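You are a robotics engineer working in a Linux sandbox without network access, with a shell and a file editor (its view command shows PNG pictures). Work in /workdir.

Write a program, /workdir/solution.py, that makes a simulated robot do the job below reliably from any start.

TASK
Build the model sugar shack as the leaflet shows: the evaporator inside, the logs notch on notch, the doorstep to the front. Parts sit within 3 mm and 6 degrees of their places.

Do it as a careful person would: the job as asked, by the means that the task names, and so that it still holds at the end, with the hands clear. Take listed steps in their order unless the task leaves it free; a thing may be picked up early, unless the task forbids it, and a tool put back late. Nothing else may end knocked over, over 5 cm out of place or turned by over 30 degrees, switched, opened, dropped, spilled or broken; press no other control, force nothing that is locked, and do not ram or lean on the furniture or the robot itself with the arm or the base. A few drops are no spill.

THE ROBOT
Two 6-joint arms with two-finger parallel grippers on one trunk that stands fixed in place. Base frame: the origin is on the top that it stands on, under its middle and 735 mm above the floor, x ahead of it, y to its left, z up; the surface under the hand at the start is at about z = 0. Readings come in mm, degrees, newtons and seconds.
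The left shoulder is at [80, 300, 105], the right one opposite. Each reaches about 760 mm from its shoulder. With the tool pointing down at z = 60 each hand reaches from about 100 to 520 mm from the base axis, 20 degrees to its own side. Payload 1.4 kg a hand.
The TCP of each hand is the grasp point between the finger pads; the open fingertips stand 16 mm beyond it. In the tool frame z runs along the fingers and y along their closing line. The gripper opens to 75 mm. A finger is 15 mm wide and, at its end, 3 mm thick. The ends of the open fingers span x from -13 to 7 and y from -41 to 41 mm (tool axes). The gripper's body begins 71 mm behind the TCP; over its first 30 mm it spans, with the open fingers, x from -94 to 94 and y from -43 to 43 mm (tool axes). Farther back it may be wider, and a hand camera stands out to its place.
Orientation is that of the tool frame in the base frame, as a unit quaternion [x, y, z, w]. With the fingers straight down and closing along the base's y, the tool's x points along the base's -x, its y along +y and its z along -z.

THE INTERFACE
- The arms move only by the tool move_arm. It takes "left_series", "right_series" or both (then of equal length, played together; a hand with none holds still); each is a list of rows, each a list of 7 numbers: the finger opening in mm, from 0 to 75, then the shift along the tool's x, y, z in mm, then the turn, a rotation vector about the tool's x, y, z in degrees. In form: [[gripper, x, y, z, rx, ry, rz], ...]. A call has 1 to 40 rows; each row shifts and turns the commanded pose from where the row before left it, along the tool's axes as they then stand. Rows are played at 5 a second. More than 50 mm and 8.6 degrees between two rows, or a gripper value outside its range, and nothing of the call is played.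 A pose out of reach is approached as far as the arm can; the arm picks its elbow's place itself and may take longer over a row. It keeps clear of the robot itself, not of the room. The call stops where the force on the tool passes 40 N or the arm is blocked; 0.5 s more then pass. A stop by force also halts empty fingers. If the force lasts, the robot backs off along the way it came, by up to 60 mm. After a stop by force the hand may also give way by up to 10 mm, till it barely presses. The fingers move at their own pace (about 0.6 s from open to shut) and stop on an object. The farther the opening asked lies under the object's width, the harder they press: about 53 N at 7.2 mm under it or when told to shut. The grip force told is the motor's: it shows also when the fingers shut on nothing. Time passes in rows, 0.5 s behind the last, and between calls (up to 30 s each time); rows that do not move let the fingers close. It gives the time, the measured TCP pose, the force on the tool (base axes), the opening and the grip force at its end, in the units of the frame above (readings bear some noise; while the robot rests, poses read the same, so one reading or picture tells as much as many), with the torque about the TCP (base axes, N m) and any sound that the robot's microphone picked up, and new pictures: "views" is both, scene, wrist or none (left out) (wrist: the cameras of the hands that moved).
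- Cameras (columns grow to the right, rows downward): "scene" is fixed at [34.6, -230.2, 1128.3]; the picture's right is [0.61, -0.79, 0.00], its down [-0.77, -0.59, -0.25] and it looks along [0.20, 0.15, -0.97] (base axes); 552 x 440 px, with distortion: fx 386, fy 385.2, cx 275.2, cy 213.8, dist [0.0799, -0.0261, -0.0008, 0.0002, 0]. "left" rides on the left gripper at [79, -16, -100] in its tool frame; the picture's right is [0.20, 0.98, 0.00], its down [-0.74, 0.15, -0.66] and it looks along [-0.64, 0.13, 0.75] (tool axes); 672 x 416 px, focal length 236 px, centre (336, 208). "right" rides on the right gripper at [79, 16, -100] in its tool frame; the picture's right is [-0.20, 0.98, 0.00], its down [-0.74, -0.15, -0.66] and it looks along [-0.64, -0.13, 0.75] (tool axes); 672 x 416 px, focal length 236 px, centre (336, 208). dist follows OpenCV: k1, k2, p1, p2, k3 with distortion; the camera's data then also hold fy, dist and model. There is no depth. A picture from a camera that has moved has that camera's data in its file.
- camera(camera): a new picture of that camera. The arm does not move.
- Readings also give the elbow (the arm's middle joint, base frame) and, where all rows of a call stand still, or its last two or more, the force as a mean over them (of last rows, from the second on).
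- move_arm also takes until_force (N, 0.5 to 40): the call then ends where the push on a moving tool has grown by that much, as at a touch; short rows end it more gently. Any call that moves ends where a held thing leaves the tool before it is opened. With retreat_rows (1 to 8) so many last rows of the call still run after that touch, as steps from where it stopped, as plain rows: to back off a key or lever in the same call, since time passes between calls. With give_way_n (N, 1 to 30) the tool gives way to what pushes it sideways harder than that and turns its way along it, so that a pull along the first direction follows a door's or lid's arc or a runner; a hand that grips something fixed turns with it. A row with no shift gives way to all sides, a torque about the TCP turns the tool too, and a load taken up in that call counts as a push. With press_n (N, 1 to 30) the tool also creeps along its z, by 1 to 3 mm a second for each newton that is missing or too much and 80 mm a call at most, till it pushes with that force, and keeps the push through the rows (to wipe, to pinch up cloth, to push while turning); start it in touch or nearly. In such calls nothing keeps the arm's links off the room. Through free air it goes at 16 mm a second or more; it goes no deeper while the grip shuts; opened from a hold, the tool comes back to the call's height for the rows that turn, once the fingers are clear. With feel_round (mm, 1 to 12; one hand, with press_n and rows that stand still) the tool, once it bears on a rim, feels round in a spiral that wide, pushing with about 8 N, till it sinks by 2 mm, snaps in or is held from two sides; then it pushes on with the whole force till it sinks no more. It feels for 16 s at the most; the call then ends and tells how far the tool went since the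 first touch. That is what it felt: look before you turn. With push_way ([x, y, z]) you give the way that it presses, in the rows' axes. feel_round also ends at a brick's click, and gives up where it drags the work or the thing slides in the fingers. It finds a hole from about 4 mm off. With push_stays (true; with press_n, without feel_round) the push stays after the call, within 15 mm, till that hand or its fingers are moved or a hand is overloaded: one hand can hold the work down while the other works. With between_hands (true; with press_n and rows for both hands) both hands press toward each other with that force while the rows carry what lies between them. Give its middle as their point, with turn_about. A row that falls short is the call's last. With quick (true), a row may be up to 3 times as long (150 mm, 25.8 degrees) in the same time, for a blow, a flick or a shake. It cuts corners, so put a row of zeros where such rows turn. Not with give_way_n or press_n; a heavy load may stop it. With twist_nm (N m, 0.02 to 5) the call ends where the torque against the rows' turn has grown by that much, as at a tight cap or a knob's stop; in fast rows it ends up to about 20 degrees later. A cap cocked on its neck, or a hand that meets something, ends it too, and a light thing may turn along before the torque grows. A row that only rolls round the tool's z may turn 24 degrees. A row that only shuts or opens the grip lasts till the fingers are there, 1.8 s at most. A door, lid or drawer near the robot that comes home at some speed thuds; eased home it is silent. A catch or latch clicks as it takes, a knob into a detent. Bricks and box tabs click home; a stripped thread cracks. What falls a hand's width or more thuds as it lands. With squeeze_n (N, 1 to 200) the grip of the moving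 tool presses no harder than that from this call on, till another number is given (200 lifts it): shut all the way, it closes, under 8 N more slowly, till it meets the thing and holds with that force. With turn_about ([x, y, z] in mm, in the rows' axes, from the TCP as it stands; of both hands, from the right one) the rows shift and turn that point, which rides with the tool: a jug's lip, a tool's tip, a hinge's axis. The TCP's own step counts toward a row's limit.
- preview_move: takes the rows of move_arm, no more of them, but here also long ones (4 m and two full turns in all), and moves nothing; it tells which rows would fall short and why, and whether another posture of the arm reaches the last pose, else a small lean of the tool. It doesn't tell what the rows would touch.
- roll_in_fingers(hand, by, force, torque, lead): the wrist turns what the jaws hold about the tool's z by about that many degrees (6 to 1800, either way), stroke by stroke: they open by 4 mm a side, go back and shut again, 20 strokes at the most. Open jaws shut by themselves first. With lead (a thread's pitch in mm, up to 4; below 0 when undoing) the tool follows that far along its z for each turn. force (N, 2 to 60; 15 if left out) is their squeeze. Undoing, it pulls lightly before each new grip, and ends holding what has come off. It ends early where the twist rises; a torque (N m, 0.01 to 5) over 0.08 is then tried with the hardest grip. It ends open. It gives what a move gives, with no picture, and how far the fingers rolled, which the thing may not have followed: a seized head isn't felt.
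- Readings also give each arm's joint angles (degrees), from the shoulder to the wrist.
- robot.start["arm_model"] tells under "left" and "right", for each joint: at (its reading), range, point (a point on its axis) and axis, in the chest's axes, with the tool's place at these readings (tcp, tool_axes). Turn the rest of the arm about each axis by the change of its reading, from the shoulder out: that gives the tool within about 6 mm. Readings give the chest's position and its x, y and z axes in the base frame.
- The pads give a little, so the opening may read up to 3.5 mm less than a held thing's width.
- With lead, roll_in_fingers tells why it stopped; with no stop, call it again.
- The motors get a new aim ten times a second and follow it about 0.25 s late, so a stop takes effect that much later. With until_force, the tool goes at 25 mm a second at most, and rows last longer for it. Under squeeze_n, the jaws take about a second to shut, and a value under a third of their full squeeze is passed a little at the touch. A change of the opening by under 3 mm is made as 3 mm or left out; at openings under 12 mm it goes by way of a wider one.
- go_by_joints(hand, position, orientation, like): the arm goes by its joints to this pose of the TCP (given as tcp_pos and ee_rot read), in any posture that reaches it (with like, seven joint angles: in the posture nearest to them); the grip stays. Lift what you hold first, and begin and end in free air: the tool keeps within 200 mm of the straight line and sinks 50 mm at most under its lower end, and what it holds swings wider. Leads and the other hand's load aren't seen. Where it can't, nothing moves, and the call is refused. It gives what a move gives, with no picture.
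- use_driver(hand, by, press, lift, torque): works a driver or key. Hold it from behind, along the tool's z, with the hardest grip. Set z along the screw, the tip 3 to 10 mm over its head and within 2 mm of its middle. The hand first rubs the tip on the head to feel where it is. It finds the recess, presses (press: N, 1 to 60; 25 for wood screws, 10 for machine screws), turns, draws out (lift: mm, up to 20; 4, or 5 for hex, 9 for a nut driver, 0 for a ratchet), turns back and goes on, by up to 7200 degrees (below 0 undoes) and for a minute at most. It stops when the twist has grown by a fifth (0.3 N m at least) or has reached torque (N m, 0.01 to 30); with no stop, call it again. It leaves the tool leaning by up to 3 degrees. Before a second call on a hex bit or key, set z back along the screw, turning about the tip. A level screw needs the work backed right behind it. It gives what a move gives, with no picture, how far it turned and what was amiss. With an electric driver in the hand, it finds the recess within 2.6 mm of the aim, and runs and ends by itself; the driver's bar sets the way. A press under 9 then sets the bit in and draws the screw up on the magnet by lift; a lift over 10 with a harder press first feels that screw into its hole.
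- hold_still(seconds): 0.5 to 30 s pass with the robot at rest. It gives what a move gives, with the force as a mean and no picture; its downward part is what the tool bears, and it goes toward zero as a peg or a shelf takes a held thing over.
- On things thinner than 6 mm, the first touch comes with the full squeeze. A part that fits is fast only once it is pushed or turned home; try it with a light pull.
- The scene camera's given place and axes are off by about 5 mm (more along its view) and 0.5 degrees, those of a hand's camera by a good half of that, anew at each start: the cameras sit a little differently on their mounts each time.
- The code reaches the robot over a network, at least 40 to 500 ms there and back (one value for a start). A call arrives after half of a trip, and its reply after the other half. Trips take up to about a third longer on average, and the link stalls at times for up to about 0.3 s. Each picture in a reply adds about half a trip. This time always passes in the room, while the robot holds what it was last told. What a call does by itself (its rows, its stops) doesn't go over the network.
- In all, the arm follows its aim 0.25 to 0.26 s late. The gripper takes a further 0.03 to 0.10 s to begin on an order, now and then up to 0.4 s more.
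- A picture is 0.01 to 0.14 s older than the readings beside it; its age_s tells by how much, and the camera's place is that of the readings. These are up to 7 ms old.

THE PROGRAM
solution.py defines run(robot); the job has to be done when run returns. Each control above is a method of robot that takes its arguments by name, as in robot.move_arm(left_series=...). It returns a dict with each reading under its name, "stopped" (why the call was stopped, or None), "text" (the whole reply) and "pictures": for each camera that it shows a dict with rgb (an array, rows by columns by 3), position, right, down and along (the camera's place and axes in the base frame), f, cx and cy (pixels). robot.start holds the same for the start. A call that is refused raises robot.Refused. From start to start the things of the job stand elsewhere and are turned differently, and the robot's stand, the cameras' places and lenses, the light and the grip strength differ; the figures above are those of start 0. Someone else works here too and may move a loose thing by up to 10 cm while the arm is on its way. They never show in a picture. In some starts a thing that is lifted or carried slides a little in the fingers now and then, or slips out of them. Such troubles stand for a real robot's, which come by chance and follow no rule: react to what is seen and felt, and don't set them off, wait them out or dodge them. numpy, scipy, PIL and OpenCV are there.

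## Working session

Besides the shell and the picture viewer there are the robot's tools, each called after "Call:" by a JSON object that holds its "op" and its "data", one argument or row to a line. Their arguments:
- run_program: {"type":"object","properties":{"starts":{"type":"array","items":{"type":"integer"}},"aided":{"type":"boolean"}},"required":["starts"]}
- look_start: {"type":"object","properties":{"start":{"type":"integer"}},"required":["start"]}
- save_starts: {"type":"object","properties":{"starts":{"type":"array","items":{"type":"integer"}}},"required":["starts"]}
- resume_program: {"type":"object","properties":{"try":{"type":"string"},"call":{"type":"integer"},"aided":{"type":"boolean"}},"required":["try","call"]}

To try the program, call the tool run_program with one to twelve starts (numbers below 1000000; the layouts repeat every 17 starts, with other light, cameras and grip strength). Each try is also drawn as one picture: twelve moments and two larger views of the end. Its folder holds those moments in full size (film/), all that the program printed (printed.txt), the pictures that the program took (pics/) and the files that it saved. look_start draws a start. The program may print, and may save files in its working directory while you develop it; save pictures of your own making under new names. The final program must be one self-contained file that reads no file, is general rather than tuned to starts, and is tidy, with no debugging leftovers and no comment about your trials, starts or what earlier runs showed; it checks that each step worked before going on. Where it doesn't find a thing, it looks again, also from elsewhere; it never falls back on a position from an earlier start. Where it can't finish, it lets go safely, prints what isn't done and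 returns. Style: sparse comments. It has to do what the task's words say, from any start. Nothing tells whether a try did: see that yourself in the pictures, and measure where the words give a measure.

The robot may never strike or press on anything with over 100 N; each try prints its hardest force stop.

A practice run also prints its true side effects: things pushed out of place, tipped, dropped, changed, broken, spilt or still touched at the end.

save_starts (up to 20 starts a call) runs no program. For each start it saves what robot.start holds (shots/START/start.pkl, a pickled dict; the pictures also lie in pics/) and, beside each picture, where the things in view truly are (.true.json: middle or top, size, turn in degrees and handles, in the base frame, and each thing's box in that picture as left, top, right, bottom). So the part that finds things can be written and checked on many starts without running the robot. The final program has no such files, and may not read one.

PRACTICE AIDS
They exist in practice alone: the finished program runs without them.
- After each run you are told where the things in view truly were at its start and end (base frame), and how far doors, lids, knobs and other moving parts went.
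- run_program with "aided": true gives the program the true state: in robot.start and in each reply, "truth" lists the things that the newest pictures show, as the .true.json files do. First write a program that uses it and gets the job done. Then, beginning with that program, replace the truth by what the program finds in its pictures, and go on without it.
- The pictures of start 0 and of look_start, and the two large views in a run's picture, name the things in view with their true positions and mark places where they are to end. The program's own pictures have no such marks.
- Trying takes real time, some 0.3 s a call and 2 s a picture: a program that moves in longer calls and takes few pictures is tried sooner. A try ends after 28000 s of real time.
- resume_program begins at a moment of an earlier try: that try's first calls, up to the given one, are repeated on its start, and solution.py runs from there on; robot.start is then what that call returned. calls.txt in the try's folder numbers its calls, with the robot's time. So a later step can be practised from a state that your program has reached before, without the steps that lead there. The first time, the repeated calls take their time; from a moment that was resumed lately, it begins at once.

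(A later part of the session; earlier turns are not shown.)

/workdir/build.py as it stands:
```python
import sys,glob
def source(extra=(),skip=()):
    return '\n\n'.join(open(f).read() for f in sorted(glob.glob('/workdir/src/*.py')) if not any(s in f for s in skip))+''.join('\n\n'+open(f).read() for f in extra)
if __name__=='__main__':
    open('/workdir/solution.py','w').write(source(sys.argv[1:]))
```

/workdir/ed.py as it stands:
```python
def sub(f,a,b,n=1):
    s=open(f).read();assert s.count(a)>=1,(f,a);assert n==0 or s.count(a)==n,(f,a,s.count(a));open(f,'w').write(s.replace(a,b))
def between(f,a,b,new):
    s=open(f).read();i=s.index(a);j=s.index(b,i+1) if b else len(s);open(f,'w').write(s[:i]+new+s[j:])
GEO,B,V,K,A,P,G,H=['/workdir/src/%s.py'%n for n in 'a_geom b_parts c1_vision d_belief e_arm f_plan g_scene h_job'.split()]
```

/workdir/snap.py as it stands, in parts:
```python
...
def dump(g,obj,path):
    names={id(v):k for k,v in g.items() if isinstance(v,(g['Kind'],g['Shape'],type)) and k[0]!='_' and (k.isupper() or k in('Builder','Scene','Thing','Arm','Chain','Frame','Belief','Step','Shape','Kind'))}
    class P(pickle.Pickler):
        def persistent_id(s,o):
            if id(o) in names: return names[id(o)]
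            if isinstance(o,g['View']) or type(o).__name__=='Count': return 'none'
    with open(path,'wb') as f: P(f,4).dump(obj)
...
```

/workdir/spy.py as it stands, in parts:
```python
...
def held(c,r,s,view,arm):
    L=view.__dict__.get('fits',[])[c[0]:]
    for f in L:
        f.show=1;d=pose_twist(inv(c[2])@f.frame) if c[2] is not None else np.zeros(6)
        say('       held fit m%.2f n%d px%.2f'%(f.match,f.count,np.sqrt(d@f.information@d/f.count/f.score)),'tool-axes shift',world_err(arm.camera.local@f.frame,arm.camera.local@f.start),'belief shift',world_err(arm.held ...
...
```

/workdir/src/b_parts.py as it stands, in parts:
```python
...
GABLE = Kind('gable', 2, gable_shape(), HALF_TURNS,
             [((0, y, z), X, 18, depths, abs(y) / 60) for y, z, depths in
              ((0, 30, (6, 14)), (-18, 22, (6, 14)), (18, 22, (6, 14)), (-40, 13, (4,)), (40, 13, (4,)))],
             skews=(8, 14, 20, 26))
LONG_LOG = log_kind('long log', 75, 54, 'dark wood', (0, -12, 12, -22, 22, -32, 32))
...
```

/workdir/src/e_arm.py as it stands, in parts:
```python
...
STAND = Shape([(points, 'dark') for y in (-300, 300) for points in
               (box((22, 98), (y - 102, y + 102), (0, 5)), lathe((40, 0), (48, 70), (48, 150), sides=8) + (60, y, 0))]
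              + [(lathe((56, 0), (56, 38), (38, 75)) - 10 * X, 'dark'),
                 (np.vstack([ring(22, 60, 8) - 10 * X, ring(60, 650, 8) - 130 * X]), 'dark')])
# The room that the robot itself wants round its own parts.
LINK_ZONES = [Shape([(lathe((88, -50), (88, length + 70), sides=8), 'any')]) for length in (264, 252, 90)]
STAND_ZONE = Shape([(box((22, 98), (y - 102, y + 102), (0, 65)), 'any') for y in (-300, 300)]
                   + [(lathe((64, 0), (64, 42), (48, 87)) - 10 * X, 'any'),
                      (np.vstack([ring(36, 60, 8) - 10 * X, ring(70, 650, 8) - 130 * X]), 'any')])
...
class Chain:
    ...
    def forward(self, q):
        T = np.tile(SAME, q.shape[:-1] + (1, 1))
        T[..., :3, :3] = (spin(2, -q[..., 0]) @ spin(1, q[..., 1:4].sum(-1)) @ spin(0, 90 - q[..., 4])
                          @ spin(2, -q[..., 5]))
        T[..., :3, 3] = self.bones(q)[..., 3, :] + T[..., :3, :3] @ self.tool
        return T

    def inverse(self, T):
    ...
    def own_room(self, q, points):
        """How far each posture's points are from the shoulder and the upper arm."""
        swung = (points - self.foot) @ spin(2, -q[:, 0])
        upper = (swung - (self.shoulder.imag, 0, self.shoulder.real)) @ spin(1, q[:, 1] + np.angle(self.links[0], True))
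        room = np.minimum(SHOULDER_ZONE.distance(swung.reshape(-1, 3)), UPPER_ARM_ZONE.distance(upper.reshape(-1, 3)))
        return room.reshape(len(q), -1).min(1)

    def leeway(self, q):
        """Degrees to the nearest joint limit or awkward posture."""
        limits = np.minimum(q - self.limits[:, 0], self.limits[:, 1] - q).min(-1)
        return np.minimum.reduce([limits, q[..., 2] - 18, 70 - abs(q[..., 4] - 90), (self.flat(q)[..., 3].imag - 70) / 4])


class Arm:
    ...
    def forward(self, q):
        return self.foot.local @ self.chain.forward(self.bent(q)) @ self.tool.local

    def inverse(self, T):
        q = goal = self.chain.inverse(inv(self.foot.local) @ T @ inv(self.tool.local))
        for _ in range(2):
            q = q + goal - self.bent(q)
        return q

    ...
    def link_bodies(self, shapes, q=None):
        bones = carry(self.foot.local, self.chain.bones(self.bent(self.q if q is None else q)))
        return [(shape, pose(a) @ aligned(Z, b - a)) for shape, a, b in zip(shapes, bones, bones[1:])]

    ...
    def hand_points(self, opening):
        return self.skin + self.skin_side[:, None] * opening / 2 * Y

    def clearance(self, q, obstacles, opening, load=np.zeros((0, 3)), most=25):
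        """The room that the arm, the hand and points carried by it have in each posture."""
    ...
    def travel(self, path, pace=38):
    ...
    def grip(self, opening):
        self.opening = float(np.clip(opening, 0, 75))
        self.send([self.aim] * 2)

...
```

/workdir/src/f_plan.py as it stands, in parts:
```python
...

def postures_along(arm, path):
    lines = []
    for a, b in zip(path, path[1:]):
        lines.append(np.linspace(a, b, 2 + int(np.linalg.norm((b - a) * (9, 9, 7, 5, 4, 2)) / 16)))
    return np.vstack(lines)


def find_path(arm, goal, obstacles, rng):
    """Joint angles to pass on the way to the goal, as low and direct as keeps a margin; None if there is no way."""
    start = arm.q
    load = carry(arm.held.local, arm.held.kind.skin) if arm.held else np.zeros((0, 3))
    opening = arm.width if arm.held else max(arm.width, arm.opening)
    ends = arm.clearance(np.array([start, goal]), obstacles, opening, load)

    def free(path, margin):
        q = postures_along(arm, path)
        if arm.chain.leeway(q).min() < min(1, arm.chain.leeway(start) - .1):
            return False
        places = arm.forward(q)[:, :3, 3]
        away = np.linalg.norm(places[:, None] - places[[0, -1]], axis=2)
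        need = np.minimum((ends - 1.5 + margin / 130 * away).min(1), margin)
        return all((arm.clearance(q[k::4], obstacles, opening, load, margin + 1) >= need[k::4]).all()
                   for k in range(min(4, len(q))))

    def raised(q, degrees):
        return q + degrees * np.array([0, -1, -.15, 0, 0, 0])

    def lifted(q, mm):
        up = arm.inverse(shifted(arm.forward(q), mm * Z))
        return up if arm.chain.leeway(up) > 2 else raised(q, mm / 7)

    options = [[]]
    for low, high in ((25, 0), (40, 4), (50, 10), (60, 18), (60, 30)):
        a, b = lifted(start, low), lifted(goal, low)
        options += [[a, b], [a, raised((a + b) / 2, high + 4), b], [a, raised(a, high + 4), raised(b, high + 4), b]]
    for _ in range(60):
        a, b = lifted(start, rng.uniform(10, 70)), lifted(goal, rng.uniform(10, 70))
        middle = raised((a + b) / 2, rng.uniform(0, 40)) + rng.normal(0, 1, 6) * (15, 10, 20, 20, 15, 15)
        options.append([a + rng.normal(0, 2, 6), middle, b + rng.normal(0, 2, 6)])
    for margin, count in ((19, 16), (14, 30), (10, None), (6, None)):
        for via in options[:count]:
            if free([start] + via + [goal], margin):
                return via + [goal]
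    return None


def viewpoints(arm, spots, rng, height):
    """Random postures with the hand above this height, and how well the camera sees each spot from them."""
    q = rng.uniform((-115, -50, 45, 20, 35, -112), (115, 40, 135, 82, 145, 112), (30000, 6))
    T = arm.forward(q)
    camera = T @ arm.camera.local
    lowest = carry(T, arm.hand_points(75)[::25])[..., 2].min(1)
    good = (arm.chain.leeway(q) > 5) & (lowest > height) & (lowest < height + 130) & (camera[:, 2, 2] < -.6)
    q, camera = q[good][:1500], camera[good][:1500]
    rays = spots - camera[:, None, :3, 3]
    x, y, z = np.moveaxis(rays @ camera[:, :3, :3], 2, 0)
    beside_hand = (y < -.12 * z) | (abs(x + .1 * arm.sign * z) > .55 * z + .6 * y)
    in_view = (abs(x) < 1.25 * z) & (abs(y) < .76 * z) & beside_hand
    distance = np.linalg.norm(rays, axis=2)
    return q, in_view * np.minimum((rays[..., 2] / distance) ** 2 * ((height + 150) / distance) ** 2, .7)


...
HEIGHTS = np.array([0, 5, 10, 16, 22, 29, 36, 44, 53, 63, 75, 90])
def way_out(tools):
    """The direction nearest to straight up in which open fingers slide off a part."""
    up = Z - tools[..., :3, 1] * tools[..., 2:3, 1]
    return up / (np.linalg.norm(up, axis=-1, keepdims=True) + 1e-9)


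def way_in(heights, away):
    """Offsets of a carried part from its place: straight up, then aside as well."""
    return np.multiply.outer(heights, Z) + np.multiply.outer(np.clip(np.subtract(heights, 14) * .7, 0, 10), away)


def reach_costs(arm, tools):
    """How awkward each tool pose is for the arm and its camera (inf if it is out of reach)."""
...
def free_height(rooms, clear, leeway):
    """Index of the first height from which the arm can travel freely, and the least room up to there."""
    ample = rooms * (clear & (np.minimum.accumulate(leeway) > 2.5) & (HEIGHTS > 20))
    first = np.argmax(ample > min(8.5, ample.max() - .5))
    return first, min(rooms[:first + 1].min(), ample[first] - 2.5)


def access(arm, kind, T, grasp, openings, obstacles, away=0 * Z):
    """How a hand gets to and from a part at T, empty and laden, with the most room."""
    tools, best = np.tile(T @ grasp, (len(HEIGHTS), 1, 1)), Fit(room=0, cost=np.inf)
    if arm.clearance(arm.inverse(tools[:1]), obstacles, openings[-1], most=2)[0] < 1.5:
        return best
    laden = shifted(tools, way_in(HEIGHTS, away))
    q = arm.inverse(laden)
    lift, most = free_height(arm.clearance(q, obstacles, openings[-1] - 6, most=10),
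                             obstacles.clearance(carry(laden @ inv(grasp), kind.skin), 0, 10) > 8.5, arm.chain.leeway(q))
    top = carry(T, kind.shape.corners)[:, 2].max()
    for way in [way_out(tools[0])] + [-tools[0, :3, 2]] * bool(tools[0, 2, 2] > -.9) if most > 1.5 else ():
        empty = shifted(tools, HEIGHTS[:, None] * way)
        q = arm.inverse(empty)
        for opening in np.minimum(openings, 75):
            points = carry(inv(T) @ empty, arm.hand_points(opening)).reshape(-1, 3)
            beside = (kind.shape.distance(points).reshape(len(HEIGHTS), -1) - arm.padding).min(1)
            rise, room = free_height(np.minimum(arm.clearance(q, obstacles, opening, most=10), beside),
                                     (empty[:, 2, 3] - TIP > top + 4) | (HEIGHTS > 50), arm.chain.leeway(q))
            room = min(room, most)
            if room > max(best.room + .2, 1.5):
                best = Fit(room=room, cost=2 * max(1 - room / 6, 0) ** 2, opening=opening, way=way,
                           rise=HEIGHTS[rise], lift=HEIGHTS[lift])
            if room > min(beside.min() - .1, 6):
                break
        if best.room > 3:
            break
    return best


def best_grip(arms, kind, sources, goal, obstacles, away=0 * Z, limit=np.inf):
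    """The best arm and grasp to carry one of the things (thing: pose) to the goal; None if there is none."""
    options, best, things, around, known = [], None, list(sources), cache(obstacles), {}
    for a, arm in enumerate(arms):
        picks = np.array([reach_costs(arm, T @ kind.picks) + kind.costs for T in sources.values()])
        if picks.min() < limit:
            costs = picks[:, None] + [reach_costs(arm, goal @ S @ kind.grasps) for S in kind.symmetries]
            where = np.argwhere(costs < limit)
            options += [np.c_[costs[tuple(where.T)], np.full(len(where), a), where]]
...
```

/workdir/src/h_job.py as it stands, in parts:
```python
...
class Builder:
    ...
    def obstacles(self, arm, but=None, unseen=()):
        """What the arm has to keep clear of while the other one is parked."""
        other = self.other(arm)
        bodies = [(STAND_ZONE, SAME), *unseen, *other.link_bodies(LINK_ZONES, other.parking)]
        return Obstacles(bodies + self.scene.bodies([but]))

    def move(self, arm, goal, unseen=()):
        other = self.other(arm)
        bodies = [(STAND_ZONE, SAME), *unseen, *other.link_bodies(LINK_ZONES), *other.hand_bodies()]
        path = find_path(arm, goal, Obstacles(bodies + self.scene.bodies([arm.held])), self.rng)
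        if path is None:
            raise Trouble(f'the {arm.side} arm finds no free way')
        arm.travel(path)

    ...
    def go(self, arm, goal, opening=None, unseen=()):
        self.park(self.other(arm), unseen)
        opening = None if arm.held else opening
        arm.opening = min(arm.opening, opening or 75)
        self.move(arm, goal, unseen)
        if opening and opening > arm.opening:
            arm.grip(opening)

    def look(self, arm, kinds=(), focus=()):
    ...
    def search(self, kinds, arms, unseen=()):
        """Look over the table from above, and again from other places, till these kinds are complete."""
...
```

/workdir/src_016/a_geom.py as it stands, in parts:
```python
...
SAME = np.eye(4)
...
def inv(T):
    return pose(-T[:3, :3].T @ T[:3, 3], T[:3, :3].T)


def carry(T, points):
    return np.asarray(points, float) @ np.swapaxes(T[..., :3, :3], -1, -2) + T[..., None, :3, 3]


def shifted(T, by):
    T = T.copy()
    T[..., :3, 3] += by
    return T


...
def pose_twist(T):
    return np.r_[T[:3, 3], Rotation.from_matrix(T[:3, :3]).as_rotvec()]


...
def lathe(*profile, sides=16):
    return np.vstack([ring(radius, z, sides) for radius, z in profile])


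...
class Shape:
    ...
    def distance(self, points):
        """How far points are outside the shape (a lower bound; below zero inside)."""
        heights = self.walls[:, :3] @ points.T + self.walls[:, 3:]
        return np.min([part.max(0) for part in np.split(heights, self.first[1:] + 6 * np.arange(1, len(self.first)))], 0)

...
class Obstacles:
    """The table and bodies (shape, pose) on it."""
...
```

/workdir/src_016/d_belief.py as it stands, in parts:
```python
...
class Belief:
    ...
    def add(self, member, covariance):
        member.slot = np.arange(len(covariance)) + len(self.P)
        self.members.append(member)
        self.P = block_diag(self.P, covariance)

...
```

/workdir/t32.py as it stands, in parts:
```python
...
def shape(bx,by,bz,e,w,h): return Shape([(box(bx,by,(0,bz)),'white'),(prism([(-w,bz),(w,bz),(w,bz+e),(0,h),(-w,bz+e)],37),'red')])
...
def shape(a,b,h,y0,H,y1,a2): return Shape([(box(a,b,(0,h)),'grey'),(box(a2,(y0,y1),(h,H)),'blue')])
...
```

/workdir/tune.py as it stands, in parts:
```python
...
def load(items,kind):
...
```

```bash
cd /workdir && cat x_prev.py; ls runs | tail -15; ls runs/018*; head -c 1500 runs/018*/printed.txt
```

```text
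def run(robot):
    import pickle,re
    B=Builder(robot);rng=np.random.default_rng(int(abs(robot.start['left_force'][0])*1000+abs(robot.start['right_force'][1])*100));out=[]
    for arm in B.arms: arm.travel([arm.q-(0,25,0,0,0,0)])
    for arm in B.arms:
        other=B.other(arm)
        other.travel([other.parking])
        ob=Obstacles([(STAND,SAME)]+other.link_bodies()+other.hand_bodies())
        def room(q):
            hand=carry(arm.forward(q),arm.hand_points(75)[::2])
            return ob.clearance(hand,0,70,table=False)
        for lo,hi,mid in ((-115,-35,-60),(-35,35,0),(35,115,60)):
            arm.travel([np.array([mid,-10,95,65,90,0.])])
            Q=rng.uniform((lo,-50,30,10,55,-115),(hi,90,138,85,125,115),(150000,6));T=arm.forward(Q)
            ok=(arm.chain.leeway(Q)>1)&(T[:,2,2]<-.55)&(T[:,2,3]>10)&(T[:,2,3]<130)
            Q=Q[ok];n=0
            for q in Q:
                if room(q[None])[0]>15 or np.hypot(*(arm.forward(q)[:2,3]-(60,300*arm.sign)))>150 and rng.random()<.5: continue
                A=q+rng.normal(0,1,(40,6))*(12,12,12,10,10,15)-(0,8,8,0,0,0)
                A=A[(arm.chain.leeway(A)>2)&(room(A)>62)]
                A=[a for a in A[:5] if room(np.linspace(arm.aim,a,9)).min()>60]
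                if not A: continue
                a=A[0]
                P=np.vstack([np.linspace(arm.aim,a,9)[1:],np.linspace(a,q,33)[1:]])
                F=arm.chain.forward(np.vstack([arm.aim,P]));rows=[[75.,*map(float,s[:3]),*map(float,np.degrees(s[3:]))] for s in (pose_twist(inv(A)@C) for A,C in zip(F,F[1:]))]
                try: r=robot.preview_move(**{arm.side+'_series':rows});t=r['text']
                except robot.Refused as e: t='REF '+str(e)
                out.append((arm.side,P,other.q,t));n+=1
                if n>=110: break
    pickle.dump((out,robot.start['arm_model'],robot.start['chest position']),open('prev.pkl','wb'))
015_start0
015_start3
015_start7
016_start0
016_start1
016_start11
016_start2
016_start3
016_start4
016_start5
016_start7
017_start0
018_start0
018_start5
019_start9
runs/018_start0:
calls.txt
film
film.png
pics
prev.pkl
printed.txt
solution.py

runs/018_start5:
calls.txt
film
film.png
pics
prev.pkl
printed.txt
solution.py
==> runs/018_start0/printed.txt <==

==> runs/018_start5/printed.txt <==
```

```bash
cd /workdir && python3 - <<'E'
import pickle,collections
o=pickle.load(open('runs/018_start5/prev.pkl','rb'))[0]
for x in o[:8]: print(x[3][:500]);print()
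E
cat > x_prev2.py <<'E'
def run(robot):
    import pickle
    B=Builder(robot);out=[]
    for arm in B.arms: arm.travel([arm.q-(0,25,0,0,0,0)])
    L=pickle.load(open('/workdir/shots/5/things.pkl','rb'));T5=min([l[1] for l in L if l[0]=='gable'],key=lambda T:np.hypot(*(T[:2,3]-(126,-307))))
    L=pickle.load(open('/workdir/shots/12/things.pkl','rb'));T12=min([l[1] for l in L if l[0]=='long log'],key=lambda T:np.hypot(*(T[:2,3]-(157,270))))
    for arm in B.arms:
        other=B.other(arm);other.travel([other.parking])
        O=Obstacles([(STAND_ZONE,SAME)]+other.link_bodies(LINK_ZONES));O0=Obstacles([(STAND,SAME)])
        for kind,T in ((GABLE,T5),(LONG_LOG,T12)):
            near=(T[1,3]>0)==(arm.side=='left')
            arm.travel([np.array([0 if near else 50*arm.sign,-10,95,65,90,0.])])
            c=reach_costs(arm,T@kind.picks)+kind.costs;ks=np.argsort(c)[:np.isfinite(c).sum()];res=[];seen=set()
            for k in ks:
                P=T@kind.picks[k];key=(P.round(0)+0.).tobytes()+(P[:3,:3].round(1)+0.).tobytes()
                if key in seen: continue
                seen.add(key);q=arm.inverse(P);w=kind.grips[k].span+11;H=carry(P,arm.hand_points(w))[None]
                if H[0,:,2].min()<0: continue
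                res.append((arm.clearance(q[None],O,w,most=30)[0],k,O.clearance(H,arm.padding,30,False)[0],arm.chain.own_room(q[None],H)[0],O0.clearance(H,0,30,False)[0],w))
            res.sort(reverse=True)
            for room,k,z,own,real,w in res[:50]:
                P=T@kind.picks[k];q=arm.inverse(P);top=arm.inverse(shifted(P,50*Z));rad=(P[:3,3]-(60,np.sign(P[1,3])*300,0))*(1,1,0);rad/=np.linalg.norm(rad)
                a=arm.inverse(shifted(P,60*Z+70*rad))
                Q=np.vstack([np.linspace(arm.aim,a,15)[1:],np.linspace(a,q,15)[1:],arm.inverse(shifted(np.tile(P,(10,1,1)),np.arange(5,51,5)[:,None]*Z))])
                F=arm.chain.forward(np.vstack([arm.aim,Q]));rows=[[float(w),*map(float,s[:3]),*map(float,np.degrees(s[3:]))] for s in (pose_twist(inv(A)@C) for A,C in zip(F,F[1:]))]
                try: t=robot.preview_move(**{arm.side+'_series':rows})['text']
                except robot.Refused as e: t='REF '+str(e)
                out.append((arm.side,kind.name,k,c[k],room,z,own,real,q,t))
    pickle.dump(out,open('prev.pkl','wb'))
E
python3 build.py x_prev2.py
```

```text
left hand would fall short: row 38, 39, 40 (row 38: the arm would meet the robot's body; short by 4.0 mm and 1.0 degrees; no clear posture reaches the last pose from here; it does with the tool turned by [-29.0, -1.0, 9.0] degrees about the base axes)

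left hand would fall short: row 28, 29, 30, 31, 32, 33, 34, 35, 36, 37, 38, 39, 40 (row 28: the arm would meet the robot's body; short by 3.0 mm and 1.0 degrees; no clear posture reaches the last pose from here; it does with the tool turned by [-25.0, -16.0, 5.0] degrees about the base axes)

every row is in reach

every row is in reach

left hand would fall short: row 33, 34, 35, 36, 37, 38, 39, 40 (row 33: the arm would meet the robot's body; short by 6.0 mm and 1.0 degrees; no clear posture reaches the last pose from here)

left hand would fall short: row 39, 40 (row 39: the arm would meet the robot's body; short by 4.0 mm and 1.0 degrees; no clear posture reaches the last pose from here; it does with the tool turned by [-2.0, -14.0, -4.0] degrees about the base axes)

every row is in reach

every row is in reach
```

Call:
{"op": "run_program", "data": {
  "starts": [5],
  "aided": true
}}

```text
start 5: the program ran to its end; ended at 64 s after 203 calls; force stops 0; side effects: none; picture: runs/020_start5/film.png
truly, at the start (base frame, mm): model base middle [165.0, -37.0, 15.0], turned -88.0 degrees; short log middle [261.0, 343.0, 9.0], turned 4.0 degrees; short log middle [468.0, 361.0, 9.0], turned -6.0 degrees; long log middle [212.0, 228.0, 9.0], turned -82.0 degrees; long log middle [277.0, 174.0, 9.0], turned -78.0 degrees; short log middle [313.0, 384.0, 9.0], turned 3.0 degrees; short log middle [455.0, 414.0, 9.0], turned -10.0 degrees; long log middle [357.0, 249.0, 9.0], turned -80.0 degrees; long log middle [412.0, 248.0, 9.0], turned -90.0 degrees; short log middle [275.0, 445.0, 9.0], turned -23.0 degrees; short log middle [461.0, 466.0, 9.0], turned 1.0 degrees; long log middle [469.0, 244.0, 9.0], turned -88.0 degrees;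 long log middle [516.0, 237.0, 9.0], turned -91.0 degrees; gable middle [654.0, -373.0, 24.0], turned -122.0 degrees; gable middle [132.0, -308.0, 24.0], turned 177.0 degrees; red roof middle [395.0, 40.0, 33.0], turned -79.0 degrees
truly, at the end (base frame, mm): model base middle [165.0, -37.0, 15.0], turned -88.0 degrees; short log middle [261.0, 343.0, 9.0], turned 4.0 degrees; short log middle [468.0, 361.0, 9.0], turned -6.0 degrees; long log middle [212.0, 228.0, 9.0], turned -82.0 degrees; long log middle [277.0, 174.0, 9.0], turned -78.0 degrees; short log middle [313.0, 384.0, 9.0], turned 3.0 degrees; short log middle [455.0, 414.0, 9.0], turned -10.0 degrees; long log middle [357.0, 249.0, 9.0], turned -80.0 degrees; long log middle [412.0, 248.0, 9.0], turned -90.0 degrees; short log middle [275.0, 445.0, 9.0], turned -23.0 degrees; short log middle [461.0, 466.0, 9.0], turned 1.0 degrees; long log middle [469.0, 244.0, 9.0], turned -88.0 degrees; long log middle [516.0, 237.0, 9.0], turned -91.0 degrees; gable middle [654.0, -373.0, 24.0], turned -122.0 degrees; gable middle [132.0, -308.0, 24.0], turned 177.0 degrees; red roof middle [395.0, 40.0, 33.0], turned -79.0 degrees
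```

```bash
cd /workdir && python3 - <<'E'
import pickle,re,numpy as np
o=pickle.load(open('runs/020_start5/prev.pkl','rb'))
last=None;n=0
for side,kind,k,c,room,z,own,real,q,t in o:
    n=n+1 if (side,kind)==last else 0;last=side,kind
    m=re.search(r'short: ([^(]*)\(row \d+: ([^;]*)',t)
    if n<22: print(side[0],kind[0],k,'c%.1f room %.0f zone %.0f own %.0f real %.0f'%(c,room,z,own,real),q.round().astype(int),('OK' if 'every' in t else t[:60] if not m else '%s..%s %s'%(re.findall(r'\d+',m[1])[0],re.findall(r'\d+',m[1])[-1],m[2][-16:])))
E
```

```text
l g 684 c3.3 room -30 zone -30 own 173 real 1 [74 55 53 34 58  1] 23..38 et the other arm
l g 1422 c2.8 room -34 zone -34 own 223 real 5 [77 46 70 26 69 -4] 26..38 the robot's body
l g 682 c2.9 room -35 zone -35 own 182 real 3 [76 53 56 33 64 -1] 23..38 et the other arm
l g 1417 c2.0 room -36 zone -36 own 263 real -4 [81 37 91  1 80 -8] 24..28 the robot's body
l g 252 c3.9 room -37 zone -37 own 179 real -1 [75 62 39 42 58  2] 21..38 et the other arm
l g 250 c2.7 room -40 zone -40 own 170 real 0 [77 60 42 40 64 -1] 22..38 et the other arm
l g 1431 c2.4 room -43 zone -43 own 155 real 1 [78 58 43 51 70 -7] 25..38 et the other arm
l g 680 c2.6 room -43 zone -43 own 192 real -0 [78 51 58 32 69 -3] 22..38 et the other arm
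l g 1420 c2.5 room -43 zone -43 own 230 real -8 [79 44 72 24 75 -6] 25..28 et the other arm
l g 259 c2.9 room -44 zone -44 own 177 real -3 [77 61 40 40 64  0] 21..38 et the other arm
l g 689 c2.4 room -46 zone -46 own 187 real -3 [78 53 56 32 70 -3] 22..38 et the other arm
l g 248 c2.3 room -46 zone -46 own 161 real -4 [78 57 45 38 70 -3] 22..38 et the other arm
l g 257 c2.1 room -49 zone -49 own 168 real -6 [79 59 43 39 70 -3] 21..38 et the other arm
l g 1418 c1.5 room -54 zone -54 own 238 real -18 [81 43 75 22 82 -9] 23..28 et the other arm
l g 678 c2.3 room -54 zone -54 own 201 real -11 [80 50 60 30 75 -6] 22..38 et the other arm
l g 1429 c2.1 room -55 zone -55 own 157 real -10 [79 56 47 48 76 -8] 23..28 et the other arm
l g 687 c2.1 room -56 zone -56 own 196 real -12 [80 51 59 30 75 -5] 21..28 et the other arm
l g 1421 c2.9 room -56 zone -56 own 248 real -30 [ 86  41  79  17  96 -15] 20..38 et the other arm
l g 246 c2.0 room -56 zone -56 own 165 real -13 [80 55 48 37 75 -5] 21..38 et the other arm
l g 674 c1.8 room -56 zone -56 own 253 real -16 [81 41 82  6 81 -8] 22..28 et the other arm
l g 1419 c2.5 room -56 zone -56 own 245 real -28 [ 84  41  77  19  90 -12] 21..38 et the other arm
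l g 255 c1.8 room -58 zone -58 own 162 real -14 [80 57 46 37 75 -5] 20..38 et the other arm
l l 1816 c1.7 room 5 zone 30 own 13 real 30 [ 55  21 126  72 103 -16] 14..14 at the shoulder)
l l 1240 c1.4 room 5 zone 28 own 7 real 30 [ 54  19 128  71 103 -16] OK
l l 1812 c1.1 room 4 zone 28 own 4 real 27 [ 53  10 131  67 101 -19] OK
l l 1817 c1.5 room 4 zone 30 own 13 real 30 [ 55  21 126  71 103 -16] 14..14 at the shoulder)
l l 1241 c1.3 room 4 zone 28 own 6 real 30 [ 54  19 129  70 103 -16] OK
l l 1813 c1.0 room 3 zone 28 own 3 real 26 [ 53  10 131  67 101 -19] OK
l l 1814 c0.9 room 3 zone 27 own 3 real 25 [ 53  10 132  66 101 -19] OK
l l 1818 c1.4 room 2 zone 30 own 12 real 30 [ 55  21 127  71 103 -16] 14..14 at the shoulder)
l l 1242 c1.1 room 2 zone 28 own 6 real 30 [ 54  19 129  70 103 -16] OK
l l 1815 c0.8 room 1 zone 27 own 2 real 25 [ 53  10 132  66 101 -19] OK
l l 1819 c1.2 room 1 zone 30 own 12 real 30 [ 55  21 127  70 103 -16] OK
l l 1243 c1.0 room 1 zone 27 own 5 real 30 [ 54  19 130  69 103 -16] OK
l l 646 c0.6 room 0 zone 16 own -5 real 11 [ 27 -37 152  58  83 -47] 25..28 the robot's body
l l 664 c1.2 room 0 zone 26 own 0 real 30 [ 53  17 131  70 104 -17] OK
l l 11808 c3.1 room 0 zone 30 own 27 real 30 [ -2  -3 139  73  83 102] 29..38 the robot's body
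l l 12024 c2.8 room 0 zone 30 own 30 real 30 [ 21   4 132  69  73 -58] OK
l l 11232 c3.0 room 0 zone 30 own 26 real 30 [ -5  -3 140  73  85  99] 29..38 the robot's body
l l 11448 c2.6 room 0 zone 30 own 31 real 30 [ 19   3 133  70  74 -60] OK
l l 10656 c2.8 room 0 zone 30 own 26 real 30 [ -8  -4 140  73  86  96] 29..38 the robot's body
l l 10872 c2.5 room 0 zone 30 own 30 real 30 [ 17   2 134  70  75 -62] OK
l l 10080 c2.6 room 0 zone 30 own 24 real 30 [-12  -4 140  74  88  93] 29..38 the robot's body
l l 10296 c2.4 room 0 zone 30 own 32 real 30 [ 14   1 135  71  76 -64] OK
r g 1368 c2.1 room 1 zone 1 own 1 real 8 [-50  -6 143  67  89  39] 25..38 the robot's body
r g 1361 c2.4 room 0 zone 7 own 1 real 10 [-39 -10 143  68  96  51] 26..38 the robot's body
r g 1206 c3.0 room -0 zone 1 own -4 real 1 [ 38  -7 142  73  84 -59] 24..38 the robot's body
r g 594 c3.3 room -1 zone -1 own 1 real 1 [-45   6 140  73  87  47] 14..38 at the shoulder)
r g 1377 c2.4 room -1 zone -1 own -0 real 8 [-56   4 140  69  85  33] 25..38 the robot's body
r g 574 c2.6 room -2 zone 2 own -7 real 3 [-41  -7 143  71  89  49] 23..38 the robot's body
r g 1685 c2.4 room -2 zone -2 own 4 real 10 [ 47  -9 142  68  84 -50] 24..28 the robot's body
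r g 1359 c2.0 room -2 zone 4 own -5 real 9 [-43 -15 145  67  93  46] 25..38 the robot's body
r g 1674 c2.0 room -2 zone -2 own -7 real 9 [ 42 -23 147  66  81 -52] 24..28 the robot's body
r g 1224 c3.1 room -3 zone -3 own 1 real 1 [ 46  -1 141  73  88 -52] 14..38 at the shoulder)
r g 592 c2.8 room -3 zone -3 own -3 real 3 [-48   2 142  72  86  42] 24..38 the robot's body
r g 1676 c2.3 room -3 zone 2 own -3 real 11 [ 38 -16 145  68  79 -57] 24..28 the robot's body
r g 1386 c2.7 room -3 zone -3 own -2 real 8 [-60  14 137  70  83  29] 25..29 the robot's body
r g 558 c3.1 room -4 zone 4 own -7 real 2 [-29  -8 143  73  95  61] 24..38 the robot's body
r g 576 c3.1 room -4 zone 3 own -4 real 2 [-38  -2 141  73  91  54] 14..38 at the shoulder)
r g 954 c3.5 room -4 zone 1 own -9 real 1 [  7 -15 144  78  99  93] 13..38 at the shoulder)
r g 1352 c2.4 room -4 zone 7 own -7 real 9 [-29 -17 145  69 101  59] 24..38 the robot's body
r g 540 c3.1 room -4 zone 4 own -9 real 2 [-19 -13 143  74 100  70] 23..38 the robot's body
r g 1375 c1.9 room -4 zone -4 own -9 real 9 [-59   2 142  67  83  28] 24..28 the robot's body
r g 1683 c2.0 room -5 zone -5 own 0 real 8 [ 51 -14 145  66  87 -44] 24..28 the robot's body
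r g 1667 c2.5 room -5 zone 3 own -10 real 6 [ 26 -21 147  69  73 -67] 24..28 the robot's body
r g 590 c2.4 room -5 zone -5 own -4 real 4 [-52  -1 143  70  83  37] 23..38 the robot's body
r l 2000 c1.7 room -0 zone -0 own 240 real 30 [-75  40  79  24 109  24] OK
r l 2001 c1.6 room -1 zone -1 own 240 real 30 [-75  40  79  24 109  24] OK
r l 2002 c1.5 room -2 zone -2 own 239 real 30 [-75  40  79  24 109  24] OK
r l 1424 c1.5 room -9 zone -9 own 235 real 25 [-75  42  76  25 109  24] OK
r l 1425 c1.4 room -10 zone -10 own 235 real 24 [-75  42  76  25 109  24] OK
r l 1426 c1.3 room -11 zone -11 own 234 real 23 [-75  42  76  25 109  24] OK
r l 848 c1.4 room -18 zone -18 own 229 real 16 [-76  44  73  26 108  23] OK
r l 2004 c1.3 room -18 zone -18 own 196 real 16 [-76  48  61  43 104  25] OK
r l 849 c1.3 room -19 zone -19 own 228 real 15 [-76  44  72  26 108  23] OK
r l 2005 c1.2 room -19 zone -19 own 196 real 15 [-76  48  60  43 104  25] OK
r l 2006 c1.1 room -19 zone -19 own 195 real 14 [-76  49  60  43 104  25] OK
r l 850 c1.2 room -20 zone -20 own 228 real 14 [-76  44  72  26 108  23] OK
r l 2007 c1.0 room -20 zone -20 own 195 real 13 [-76  49  60  43 104  25] OK
r l 1428 c1.2 room -27 zone -27 own 183 real 7 [-77  51  56  45 104  25] OK
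r l 1429 c1.1 room -27 zone -27 own 183 real 6 [-77  51  56  45 104  25] OK
r l 272 c1.2 room -28 zone -28 own 219 real 6 [-76  46  68  28 108  23] 28..28 et the other arm
r l 1430 c1.0 room -28 zone -28 own 182 real 5 [-77  51  55  45 104  25] 28..28 et the other arm
r l 1431 c0.9 room -29 zone -29 own 182 real 4 [-77  52  55  45 104  25] 28..28 et the other arm
r l 273 c1.1 room -29 zone -29 own 219 real 5 [-76  47  68  28 108  23] 28..28 et the other arm
r l 274 c1.0 room -30 zone -30 own 218 real 4 [-77  47  67  28 108  23] 28..28 et the other arm
r l 852 c1.0 room -35 zone -35 own 167 real -1 [-77  54  50  48 104  24] 27..28 et the other arm
r l 853 c0.9 room -36 zone -36 own 166 real -1 [-77  54  50  48 104  24] 27..28 et the other arm
```

```bash
cd /workdir && python3 - <<'E'
import pickle,re,numpy as np
o=pickle.load(open('runs/020_start5/prev.pkl','rb'))
for side,kind,k,c,room,z,own,real,q,t in o:
    if side=='right' and k in (1368,954,1685,594): print(k,t[t.index('('):])
from ed import *
sub('x_prev2.py',"for arm in B.arms: arm.travel([arm.q-(0,25,0,0,0,0)])","for arm in B.arms: arm.travel([arm.q-(0,25,0,0,0,0)]);arm.grip(29)")
sub('x_prev2.py',"res[:50]","res[:25]")
E
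python3 build.py x_prev2.py
```

```text
1368 (row 25: the arm would meet the robot's body; short by 5.0 mm and 0.0 degrees; no clear posture reaches the last pose from here)
594 (row 14: joint 4 at its end (1 is at the shoulder); short by 9.0 mm and 8.0 degrees; no clear posture reaches the last pose from here)
1685 (row 24: the arm would meet the robot's body; short by 6.0 mm and 0.0 degrees; no clear posture reaches the last pose from here)
954 (row 13: joint 4 at its end (1 is at the shoulder); short by 4.0 mm and 2.0 degrees; no clear posture reaches the last pose from here)
```

Call:
{"op": "run_program", "data": {
  "starts": [5],
  "aided": true
}}

```text
start 5: the program ran to its end; ended at 52 s after 118 calls; force stops 0; side effects: none; picture: runs/021_start5/film.png
truly, at the start (base frame, mm): model base middle [165.0, -37.0, 15.0], turned -88.0 degrees; short log middle [261.0, 343.0, 9.0], turned 4.0 degrees; short log middle [468.0, 361.0, 9.0], turned -6.0 degrees; long log middle [212.0, 228.0, 9.0], turned -82.0 degrees; long log middle [277.0, 174.0, 9.0], turned -78.0 degrees; short log middle [313.0, 384.0, 9.0], turned 3.0 degrees; short log middle [455.0, 414.0, 9.0], turned -10.0 degrees; long log middle [357.0, 249.0, 9.0], turned -80.0 degrees; long log middle [412.0, 248.0, 9.0], turned -90.0 degrees; short log middle [275.0, 445.0, 9.0], turned -23.0 degrees; short log middle [461.0, 466.0, 9.0], turned 1.0 degrees; long log middle [469.0, 244.0, 9.0], turned -88.0 degrees; long log middle [516.0, 237.0, 9.0], turned -91.0 degrees; gable middle [654.0, -373.0, 24.0], turned -122.0 degrees; gable middle [132.0, -308.0, 24.0], turned 177.0 degrees; red roof middle [395.0, 40.0, 33.0], turned -79.0 degrees
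truly, at the end (base frame, mm): model base middle [165.0, -37.0, 15.0], turned -88.0 degrees; short log middle [261.0, 343.0, 9.0], turned 4.0 degrees; short log middle [468.0, 361.0, 9.0], turned -6.0 degrees; long log middle [212.0, 228.0, 9.0], turned -82.0 degrees; long log middle [277.0, 174.0, 9.0], turned -78.0 degrees; short log middle [313.0, 384.0, 9.0], turned 3.0 degrees; short log middle [455.0, 414.0, 9.0], turned -10.0 degrees; long log middle [357.0, 249.0, 9.0], turned -80.0 degrees; long log middle [412.0, 248.0, 9.0], turned -90.0 degrees; short log middle [275.0, 445.0, 9.0], turned -23.0 degrees; short log middle [461.0, 466.0, 9.0], turned 1.0 degrees; long log middle [469.0, 244.0, 9.0], turned -88.0 degrees; long log middle [516.0, 237.0, 9.0], turned -91.0 degrees; gable middle [654.0, -373.0, 24.0], turned -122.0 degrees; gable middle [132.0, -308.0, 24.0], turned 177.0 degrees; red roof middle [395.0, 40.0, 33.0], turned -79.0 degrees
```

```bash
cd /workdir && cat > t44.py <<'E'
import pickle,re,numpy as np,sys
o=pickle.load(open(sys.argv[1]+'/prev.pkl','rb'))
last=None;n=0
for side,kind,k,c,room,z,own,real,q,t in o:
    n=n+1 if (side,kind)==last else 0;last=side,kind
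    m=re.search(r'short: ([^(]*)\(row \d+: ([^;]*)',t)
    if n<22 and kind=='gable': print(side[0],kind[0],k,'c%.1f room %.0f zone %.0f own %.0f real %.0f'%(c,room,z,own,real),q.round().astype(int),('OK' if 'every' in t else t[:60] if not m else '%s..%s %s'%(re.findall(r'\d+',m[1])[0],re.findall(r'\d+',m[1])[-1],m[2][-16:])))
E
python3 t44.py runs/021_start5
```

```text
l g 684 c3.3 room -30 zone -30 own 173 real 1 [74 55 53 34 58  1] 29..38 et the other arm
l g 1422 c2.8 room -34 zone -34 own 223 real 5 [77 46 70 26 69 -4] 37..38 et the other arm
l g 682 c2.9 room -35 zone -35 own 182 real 3 [76 53 56 33 64 -1] 28..38 et the other arm
l g 1417 c2.0 room -36 zone -36 own 263 real -4 [81 37 91  1 80 -8] 27..28 the robot's body
l g 252 c3.9 room -37 zone -37 own 179 real -1 [75 62 39 42 58  2] 28..38 et the other arm
l g 250 c2.7 room -40 zone -40 own 170 real 0 [77 60 42 40 64 -1] 27..38 et the other arm
l g 1431 c2.4 room -43 zone -43 own 155 real 1 [78 58 43 51 70 -7] 28..28 et the other arm
l g 680 c2.6 room -43 zone -43 own 192 real -0 [78 51 58 32 69 -3] 27..38 et the other arm
l g 1420 c2.5 room -43 zone -43 own 230 real -8 [79 44 72 24 75 -6] 28..28 the robot's body
l g 259 c2.9 room -44 zone -44 own 177 real -3 [77 61 40 40 64  0] 26..38 et the other arm
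l g 689 c2.4 room -46 zone -46 own 187 real -3 [78 53 56 32 70 -3] 26..38 et the other arm
l g 248 c2.3 room -47 zone -47 own 161 real -4 [78 57 45 38 70 -3] 26..38 et the other arm
l g 257 c2.1 room -49 zone -49 own 168 real -6 [79 59 43 39 70 -3] 25..38 et the other arm
l g 1418 c1.5 room -54 zone -54 own 238 real -18 [81 43 75 22 82 -9] 26..28 et the other arm
l g 678 c2.3 room -54 zone -54 own 201 real -11 [80 50 60 30 75 -6] 26..28 et the other arm
l g 1429 c2.1 room -55 zone -55 own 157 real -10 [79 56 47 48 76 -8] 27..28 et the other arm
l g 687 c2.1 room -56 zone -56 own 196 real -12 [80 51 59 30 75 -5] 25..28 et the other arm
l g 1421 c2.9 room -56 zone -56 own 248 real -30 [ 86  41  79  17  96 -15] 22..28 et the other arm
l g 246 c2.0 room -56 zone -56 own 165 real -13 [80 55 48 37 75 -5] 25..37 et the other arm
l g 1419 c2.5 room -56 zone -56 own 245 real -28 [ 84  41  77  19  90 -12] 24..28 et the other arm
l g 674 c1.8 room -56 zone -56 own 253 real -16 [81 41 82  6 81 -8] 25..28 et the other arm
l g 255 c1.8 room -58 zone -58 own 162 real -14 [80 57 46 37 75 -5] 25..38 et the other arm
r g 1368 c2.1 room 1 zone 1 own 1 real 8 [-50  -6 143  67  89  39] 35..38 the robot's body
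r g 1361 c2.4 room 0 zone 7 own 1 real 10 [-39 -10 143  68  96  51] 30..38 the robot's body
r g 1206 c3.0 room -0 zone 1 own -4 real 1 [ 38  -7 142  73  84 -59] 28..38 the robot's body
r g 594 c3.3 room -1 zone -1 own 1 real 1 [-45   6 140  73  87  47] 14..14 at the shoulder)
r g 1377 c2.4 room -1 zone -1 own -0 real 8 [-56   4 140  69  85  33] OK
r g 574 c2.6 room -2 zone 2 own -7 real 3 [-41  -7 143  71  89  49] 28..38 the robot's body
r g 1685 c2.4 room -2 zone -2 own 4 real 10 [ 47  -9 142  68  84 -50] OK
r g 1359 c2.0 room -2 zone 4 own -5 real 9 [-43 -15 145  67  93  46] 28..38 the robot's body
r g 1674 c2.0 room -2 zone -2 own -7 real 9 [ 42 -23 147  66  81 -52] 27..38 the robot's body
r g 1224 c3.1 room -3 zone -3 own 1 real 1 [ 46  -1 141  73  88 -52] 14..38 at the shoulder)
r g 592 c2.8 room -3 zone -3 own -3 real 3 [-48   2 142  72  86  42] 29..38 the robot's body
r g 1676 c2.3 room -3 zone 2 own -3 real 11 [ 38 -16 145  68  79 -57] 29..38 the robot's body
r g 1386 c2.7 room -3 zone -3 own -2 real 8 [-60  14 137  70  83  29] OK
r g 558 c3.1 room -4 zone 4 own -7 real 2 [-29  -8 143  73  95  61] 28..38 the robot's body
r g 576 c3.1 room -4 zone 3 own -4 real 2 [-38  -2 141  73  91  54] 14..38 at the shoulder)
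r g 954 c3.5 room -4 zone 1 own -9 real 1 [  7 -15 144  78  99  93] 13..14 at the shoulder)
r g 1352 c2.4 room -4 zone 7 own -7 real 9 [-29 -17 145  69 101  59] 27..28 the robot's body
r g 540 c3.1 room -4 zone 4 own -9 real 2 [-19 -13 143  74 100  70] 27..38 the robot's body
r g 1375 c1.9 room -4 zone -4 own -9 real 9 [-59   2 142  67  83  28] 28..28 the robot's body
r g 1683 c2.0 room -5 zone -5 own 0 real 8 [ 51 -14 145  66  87 -44] 30..38 the robot's body
r g 1667 c2.5 room -5 zone 3 own -10 real 6 [ 26 -21 147  69  73 -67] 27..38 the robot's body
r g 590 c2.4 room -5 zone -5 own -4 real 4 [-52  -1 143  70  83  37] 28..38 the robot's body
```

```bash
cd /workdir && python3 - <<'E'
from ed import *
sub(A,"lathe((88, -50), (88, length + 70), sides=8)","lathe((72, -50), (72, length + 60), sides=8)")
between(P,"def find_path","def viewpoints",'''def find_path(arm, goal, obstacles, rng):
    """Joint angles to pass on the way to the goal, as low and direct as keeps a margin; None if there is no way."""
    start = arm.q
    load = carry(arm.held.local, arm.held.kind.skin) if arm.held else np.zeros((0, 3))
    opening = arm.width if arm.held else max(arm.width, arm.opening)
    ends = np.array([start, goal])
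    end_rooms, end_places = arm.clearance(ends, obstacles, opening, load), arm.forward(ends)[:, :3, 3]

    def free(path, margin):
        q = postures_along(path)
        if arm.chain.leeway(q).min() < min(1, arm.chain.leeway(start) - .1):
            return False
        away = np.linalg.norm(arm.forward(q)[:, None, :3, 3] - end_places, axis=2)
        need = np.minimum((end_rooms - 1.5 + margin / 130 * away).min(1), margin)
        return all((arm.clearance(q[k::4], obstacles, opening, load, margin + 1) >= need[k::4]).all()
                   for k in range(min(4, len(q))))

    def raised(q, degrees):
        return q + degrees * np.array([0, -1, -.15, 0, 0, 0])

    def lifted(q, by):
        up = arm.inverse(shifted(arm.forward(q), by))
        return up if arm.chain.leeway(up) > 2 else raised(q, by[2] / 7)

    def exits(q):
        near = np.array([lifted(q, by) for by in rng.uniform((-60, -60, 0), (60, 60, 70), (60, 3))])
        near = near[np.argsort(-arm.clearance(near, obstacles, opening, load, 30))]
        return [posture for posture in near[:25] if free([q, posture], 6)][:6] or [q]

    def direct():
        yield []
        for low, high in ((25, 0), (40, 4), (50, 10), (60, 18), (60, 30)):
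            a, b = lifted(start, low * Z), lifted(goal, low * Z)
            yield from ([a, b], [a, raised((a + b) / 2, high + 4), b], [a, raised(a, high + 4), raised(b, high + 4), b])

    def roundabout():
        for a, b in 2 * list(itertools.product(exits(start), exits(goal))):
            middle = raised((a + b) / 2, rng.uniform(0, 40)) + rng.normal(0, 1, 6) * (15, 10, 20, 20, 15, 15)
            yield [a, middle, b]

    for margin, options in ((19, direct), (14, direct), (14, roundabout), (10, direct), (10, roundabout), (6, direct),
                            (6, roundabout), (4, roundabout)):
        for via in options():
            if free([start] + via + [goal], margin):
                return via + [goal]
    return None


''')
sub(P,"def postures_along(arm, path):","def postures_along(path):")
between(P,"def access","def best_grip",'''def access(arm, kind, T, grasp, openings, obstacles, away=0 * Z):
    """How a hand gets to and from a part at T, empty and laden, with the most room."""
    tool, best = T @ grasp, Fit(room=0, cost=np.inf)
    if arm.clearance(arm.inverse(tool[None]), obstacles, openings[-1], most=2)[0] <= 0:
        return best
    tools = np.tile(tool, (len(HEIGHTS), 1, 1))
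    laden = shifted(tools, way_in(HEIGHTS, away))
    q = arm.inverse(laden)
    lift, most = free_height(arm.clearance(q, obstacles, openings[-1] - 6, most=10),
                             obstacles.clearance(carry(laden @ inv(grasp), kind.skin), 0, 10) > 8.5, arm.chain.leeway(q))
    if most <= 0:
        return best

    def beside(poses, opening):
        points = carry(inv(T) @ poses, arm.hand_points(opening)).reshape(-1, 3)
        return (kind.shape.distance(points).reshape(len(poses), -1) - arm.padding).min(1)

    up, along = way_out(tool), np.cross(way_out(tool), tool[:3, 1])
    for way in up, -tool[:3, 2], .8 * up + .6 * along, .8 * up - .6 * along:
        empty = shifted(tools, HEIGHTS[:, None] * way)
        q, off_part = arm.inverse(empty), beside(empty, 0) > 4
        for opening in np.minimum(openings, 75):
            gaps = beside(empty, opening)
            rise, room = free_height(np.minimum(arm.clearance(q, obstacles, opening, most=10), gaps), off_part,
                                     arm.chain.leeway(q))
            room = min(room, most)
            if room > best.room + .2:
                best = Fit(room=room, cost=2 * max(1 - room / 6, 0) ** 2 + 2 * max(1.5 - room, 0), opening=opening,
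                           way=way, rise=HEIGHTS[rise], lift=HEIGHTS[lift])
            if room > min(gaps.min() - .1, 6):
                break
        if best.room > min(3, most - .2):
            break
    return best


''')
sub(H,'''        opening = None if arm.held else opening
        arm.opening = min(arm.opening, opening or 75)
        self.move(arm, goal, unseen)
        if opening and opening > arm.opening:
            arm.grip(opening)
''','''        opening = arm.opening if arm.held or opening is None else opening
        if opening < arm.opening:
            arm.grip(opening)
        self.move(arm, goal, unseen)
        if opening > arm.opening:
            arm.grip(opening)
''')
import pickle,numpy as np
L=pickle.load(open('shots/5/things.pkl','rb'))
for l in L:
    if l[0]=='gable' and l[1][0,3]<200: l[1][:2,3]=(130,-308)
pickle.dump(L,open('shots/5/things.pkl','wb'))
E
(time python3 t42.py 5 12 9) 2>&1 | tail -22; python3 plantest.py 5 12 9 10
```

```text
12
5
9

real	0m34.855s
user	0m45.566s
sys	0m0.272s
12 doL0.0 evL0.4 shL0.4 shL0.3 loL0.8 loL1.0 shL0.3 shL0.2 loL0.3 loL0.7 shL0.3 shL0.3 loL0.7 loR2.7 gaR0.7 gaR4.1~20 roR2.3 cuL1.0 baL0.6 chR1.0 14s
 5 doR0.1 evR0.0 shL0.3 shL0.3 loL0.7 loL1.0 shL0.2 shL0.2 loL0.3 loL0.7 shL0.6 shL0.3 loL0.3 loL0.8 gaR1.7 gaR9.5~20 roL0.4 cuR0.4 baR2.3 chR0.9 14s
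10 doL0.3 evR0.8 shL0.3 shL0.3 loL0.7 loL1.1 shL0.2 shL0.3 loL0.3 loL0.6 shL0.3 shL0.3 loL0.3 loL1.4 gaR0.4 gaR2.1~8 roR1.2 cuR1.8 ba-XXX chR0.9 11s
 9 doR0.4 evR0.3 shL0.4 shL0.5 loR1.0 loL1.5 shL0.3 shL0.7 loL0.7 loL0.8 shL0.3 shL8.2 loL0.7 loL0.9 gaR0.1 gaR1.6~8 roR0.6 cuL1.1 baR6.1 chR0.6 16s
```

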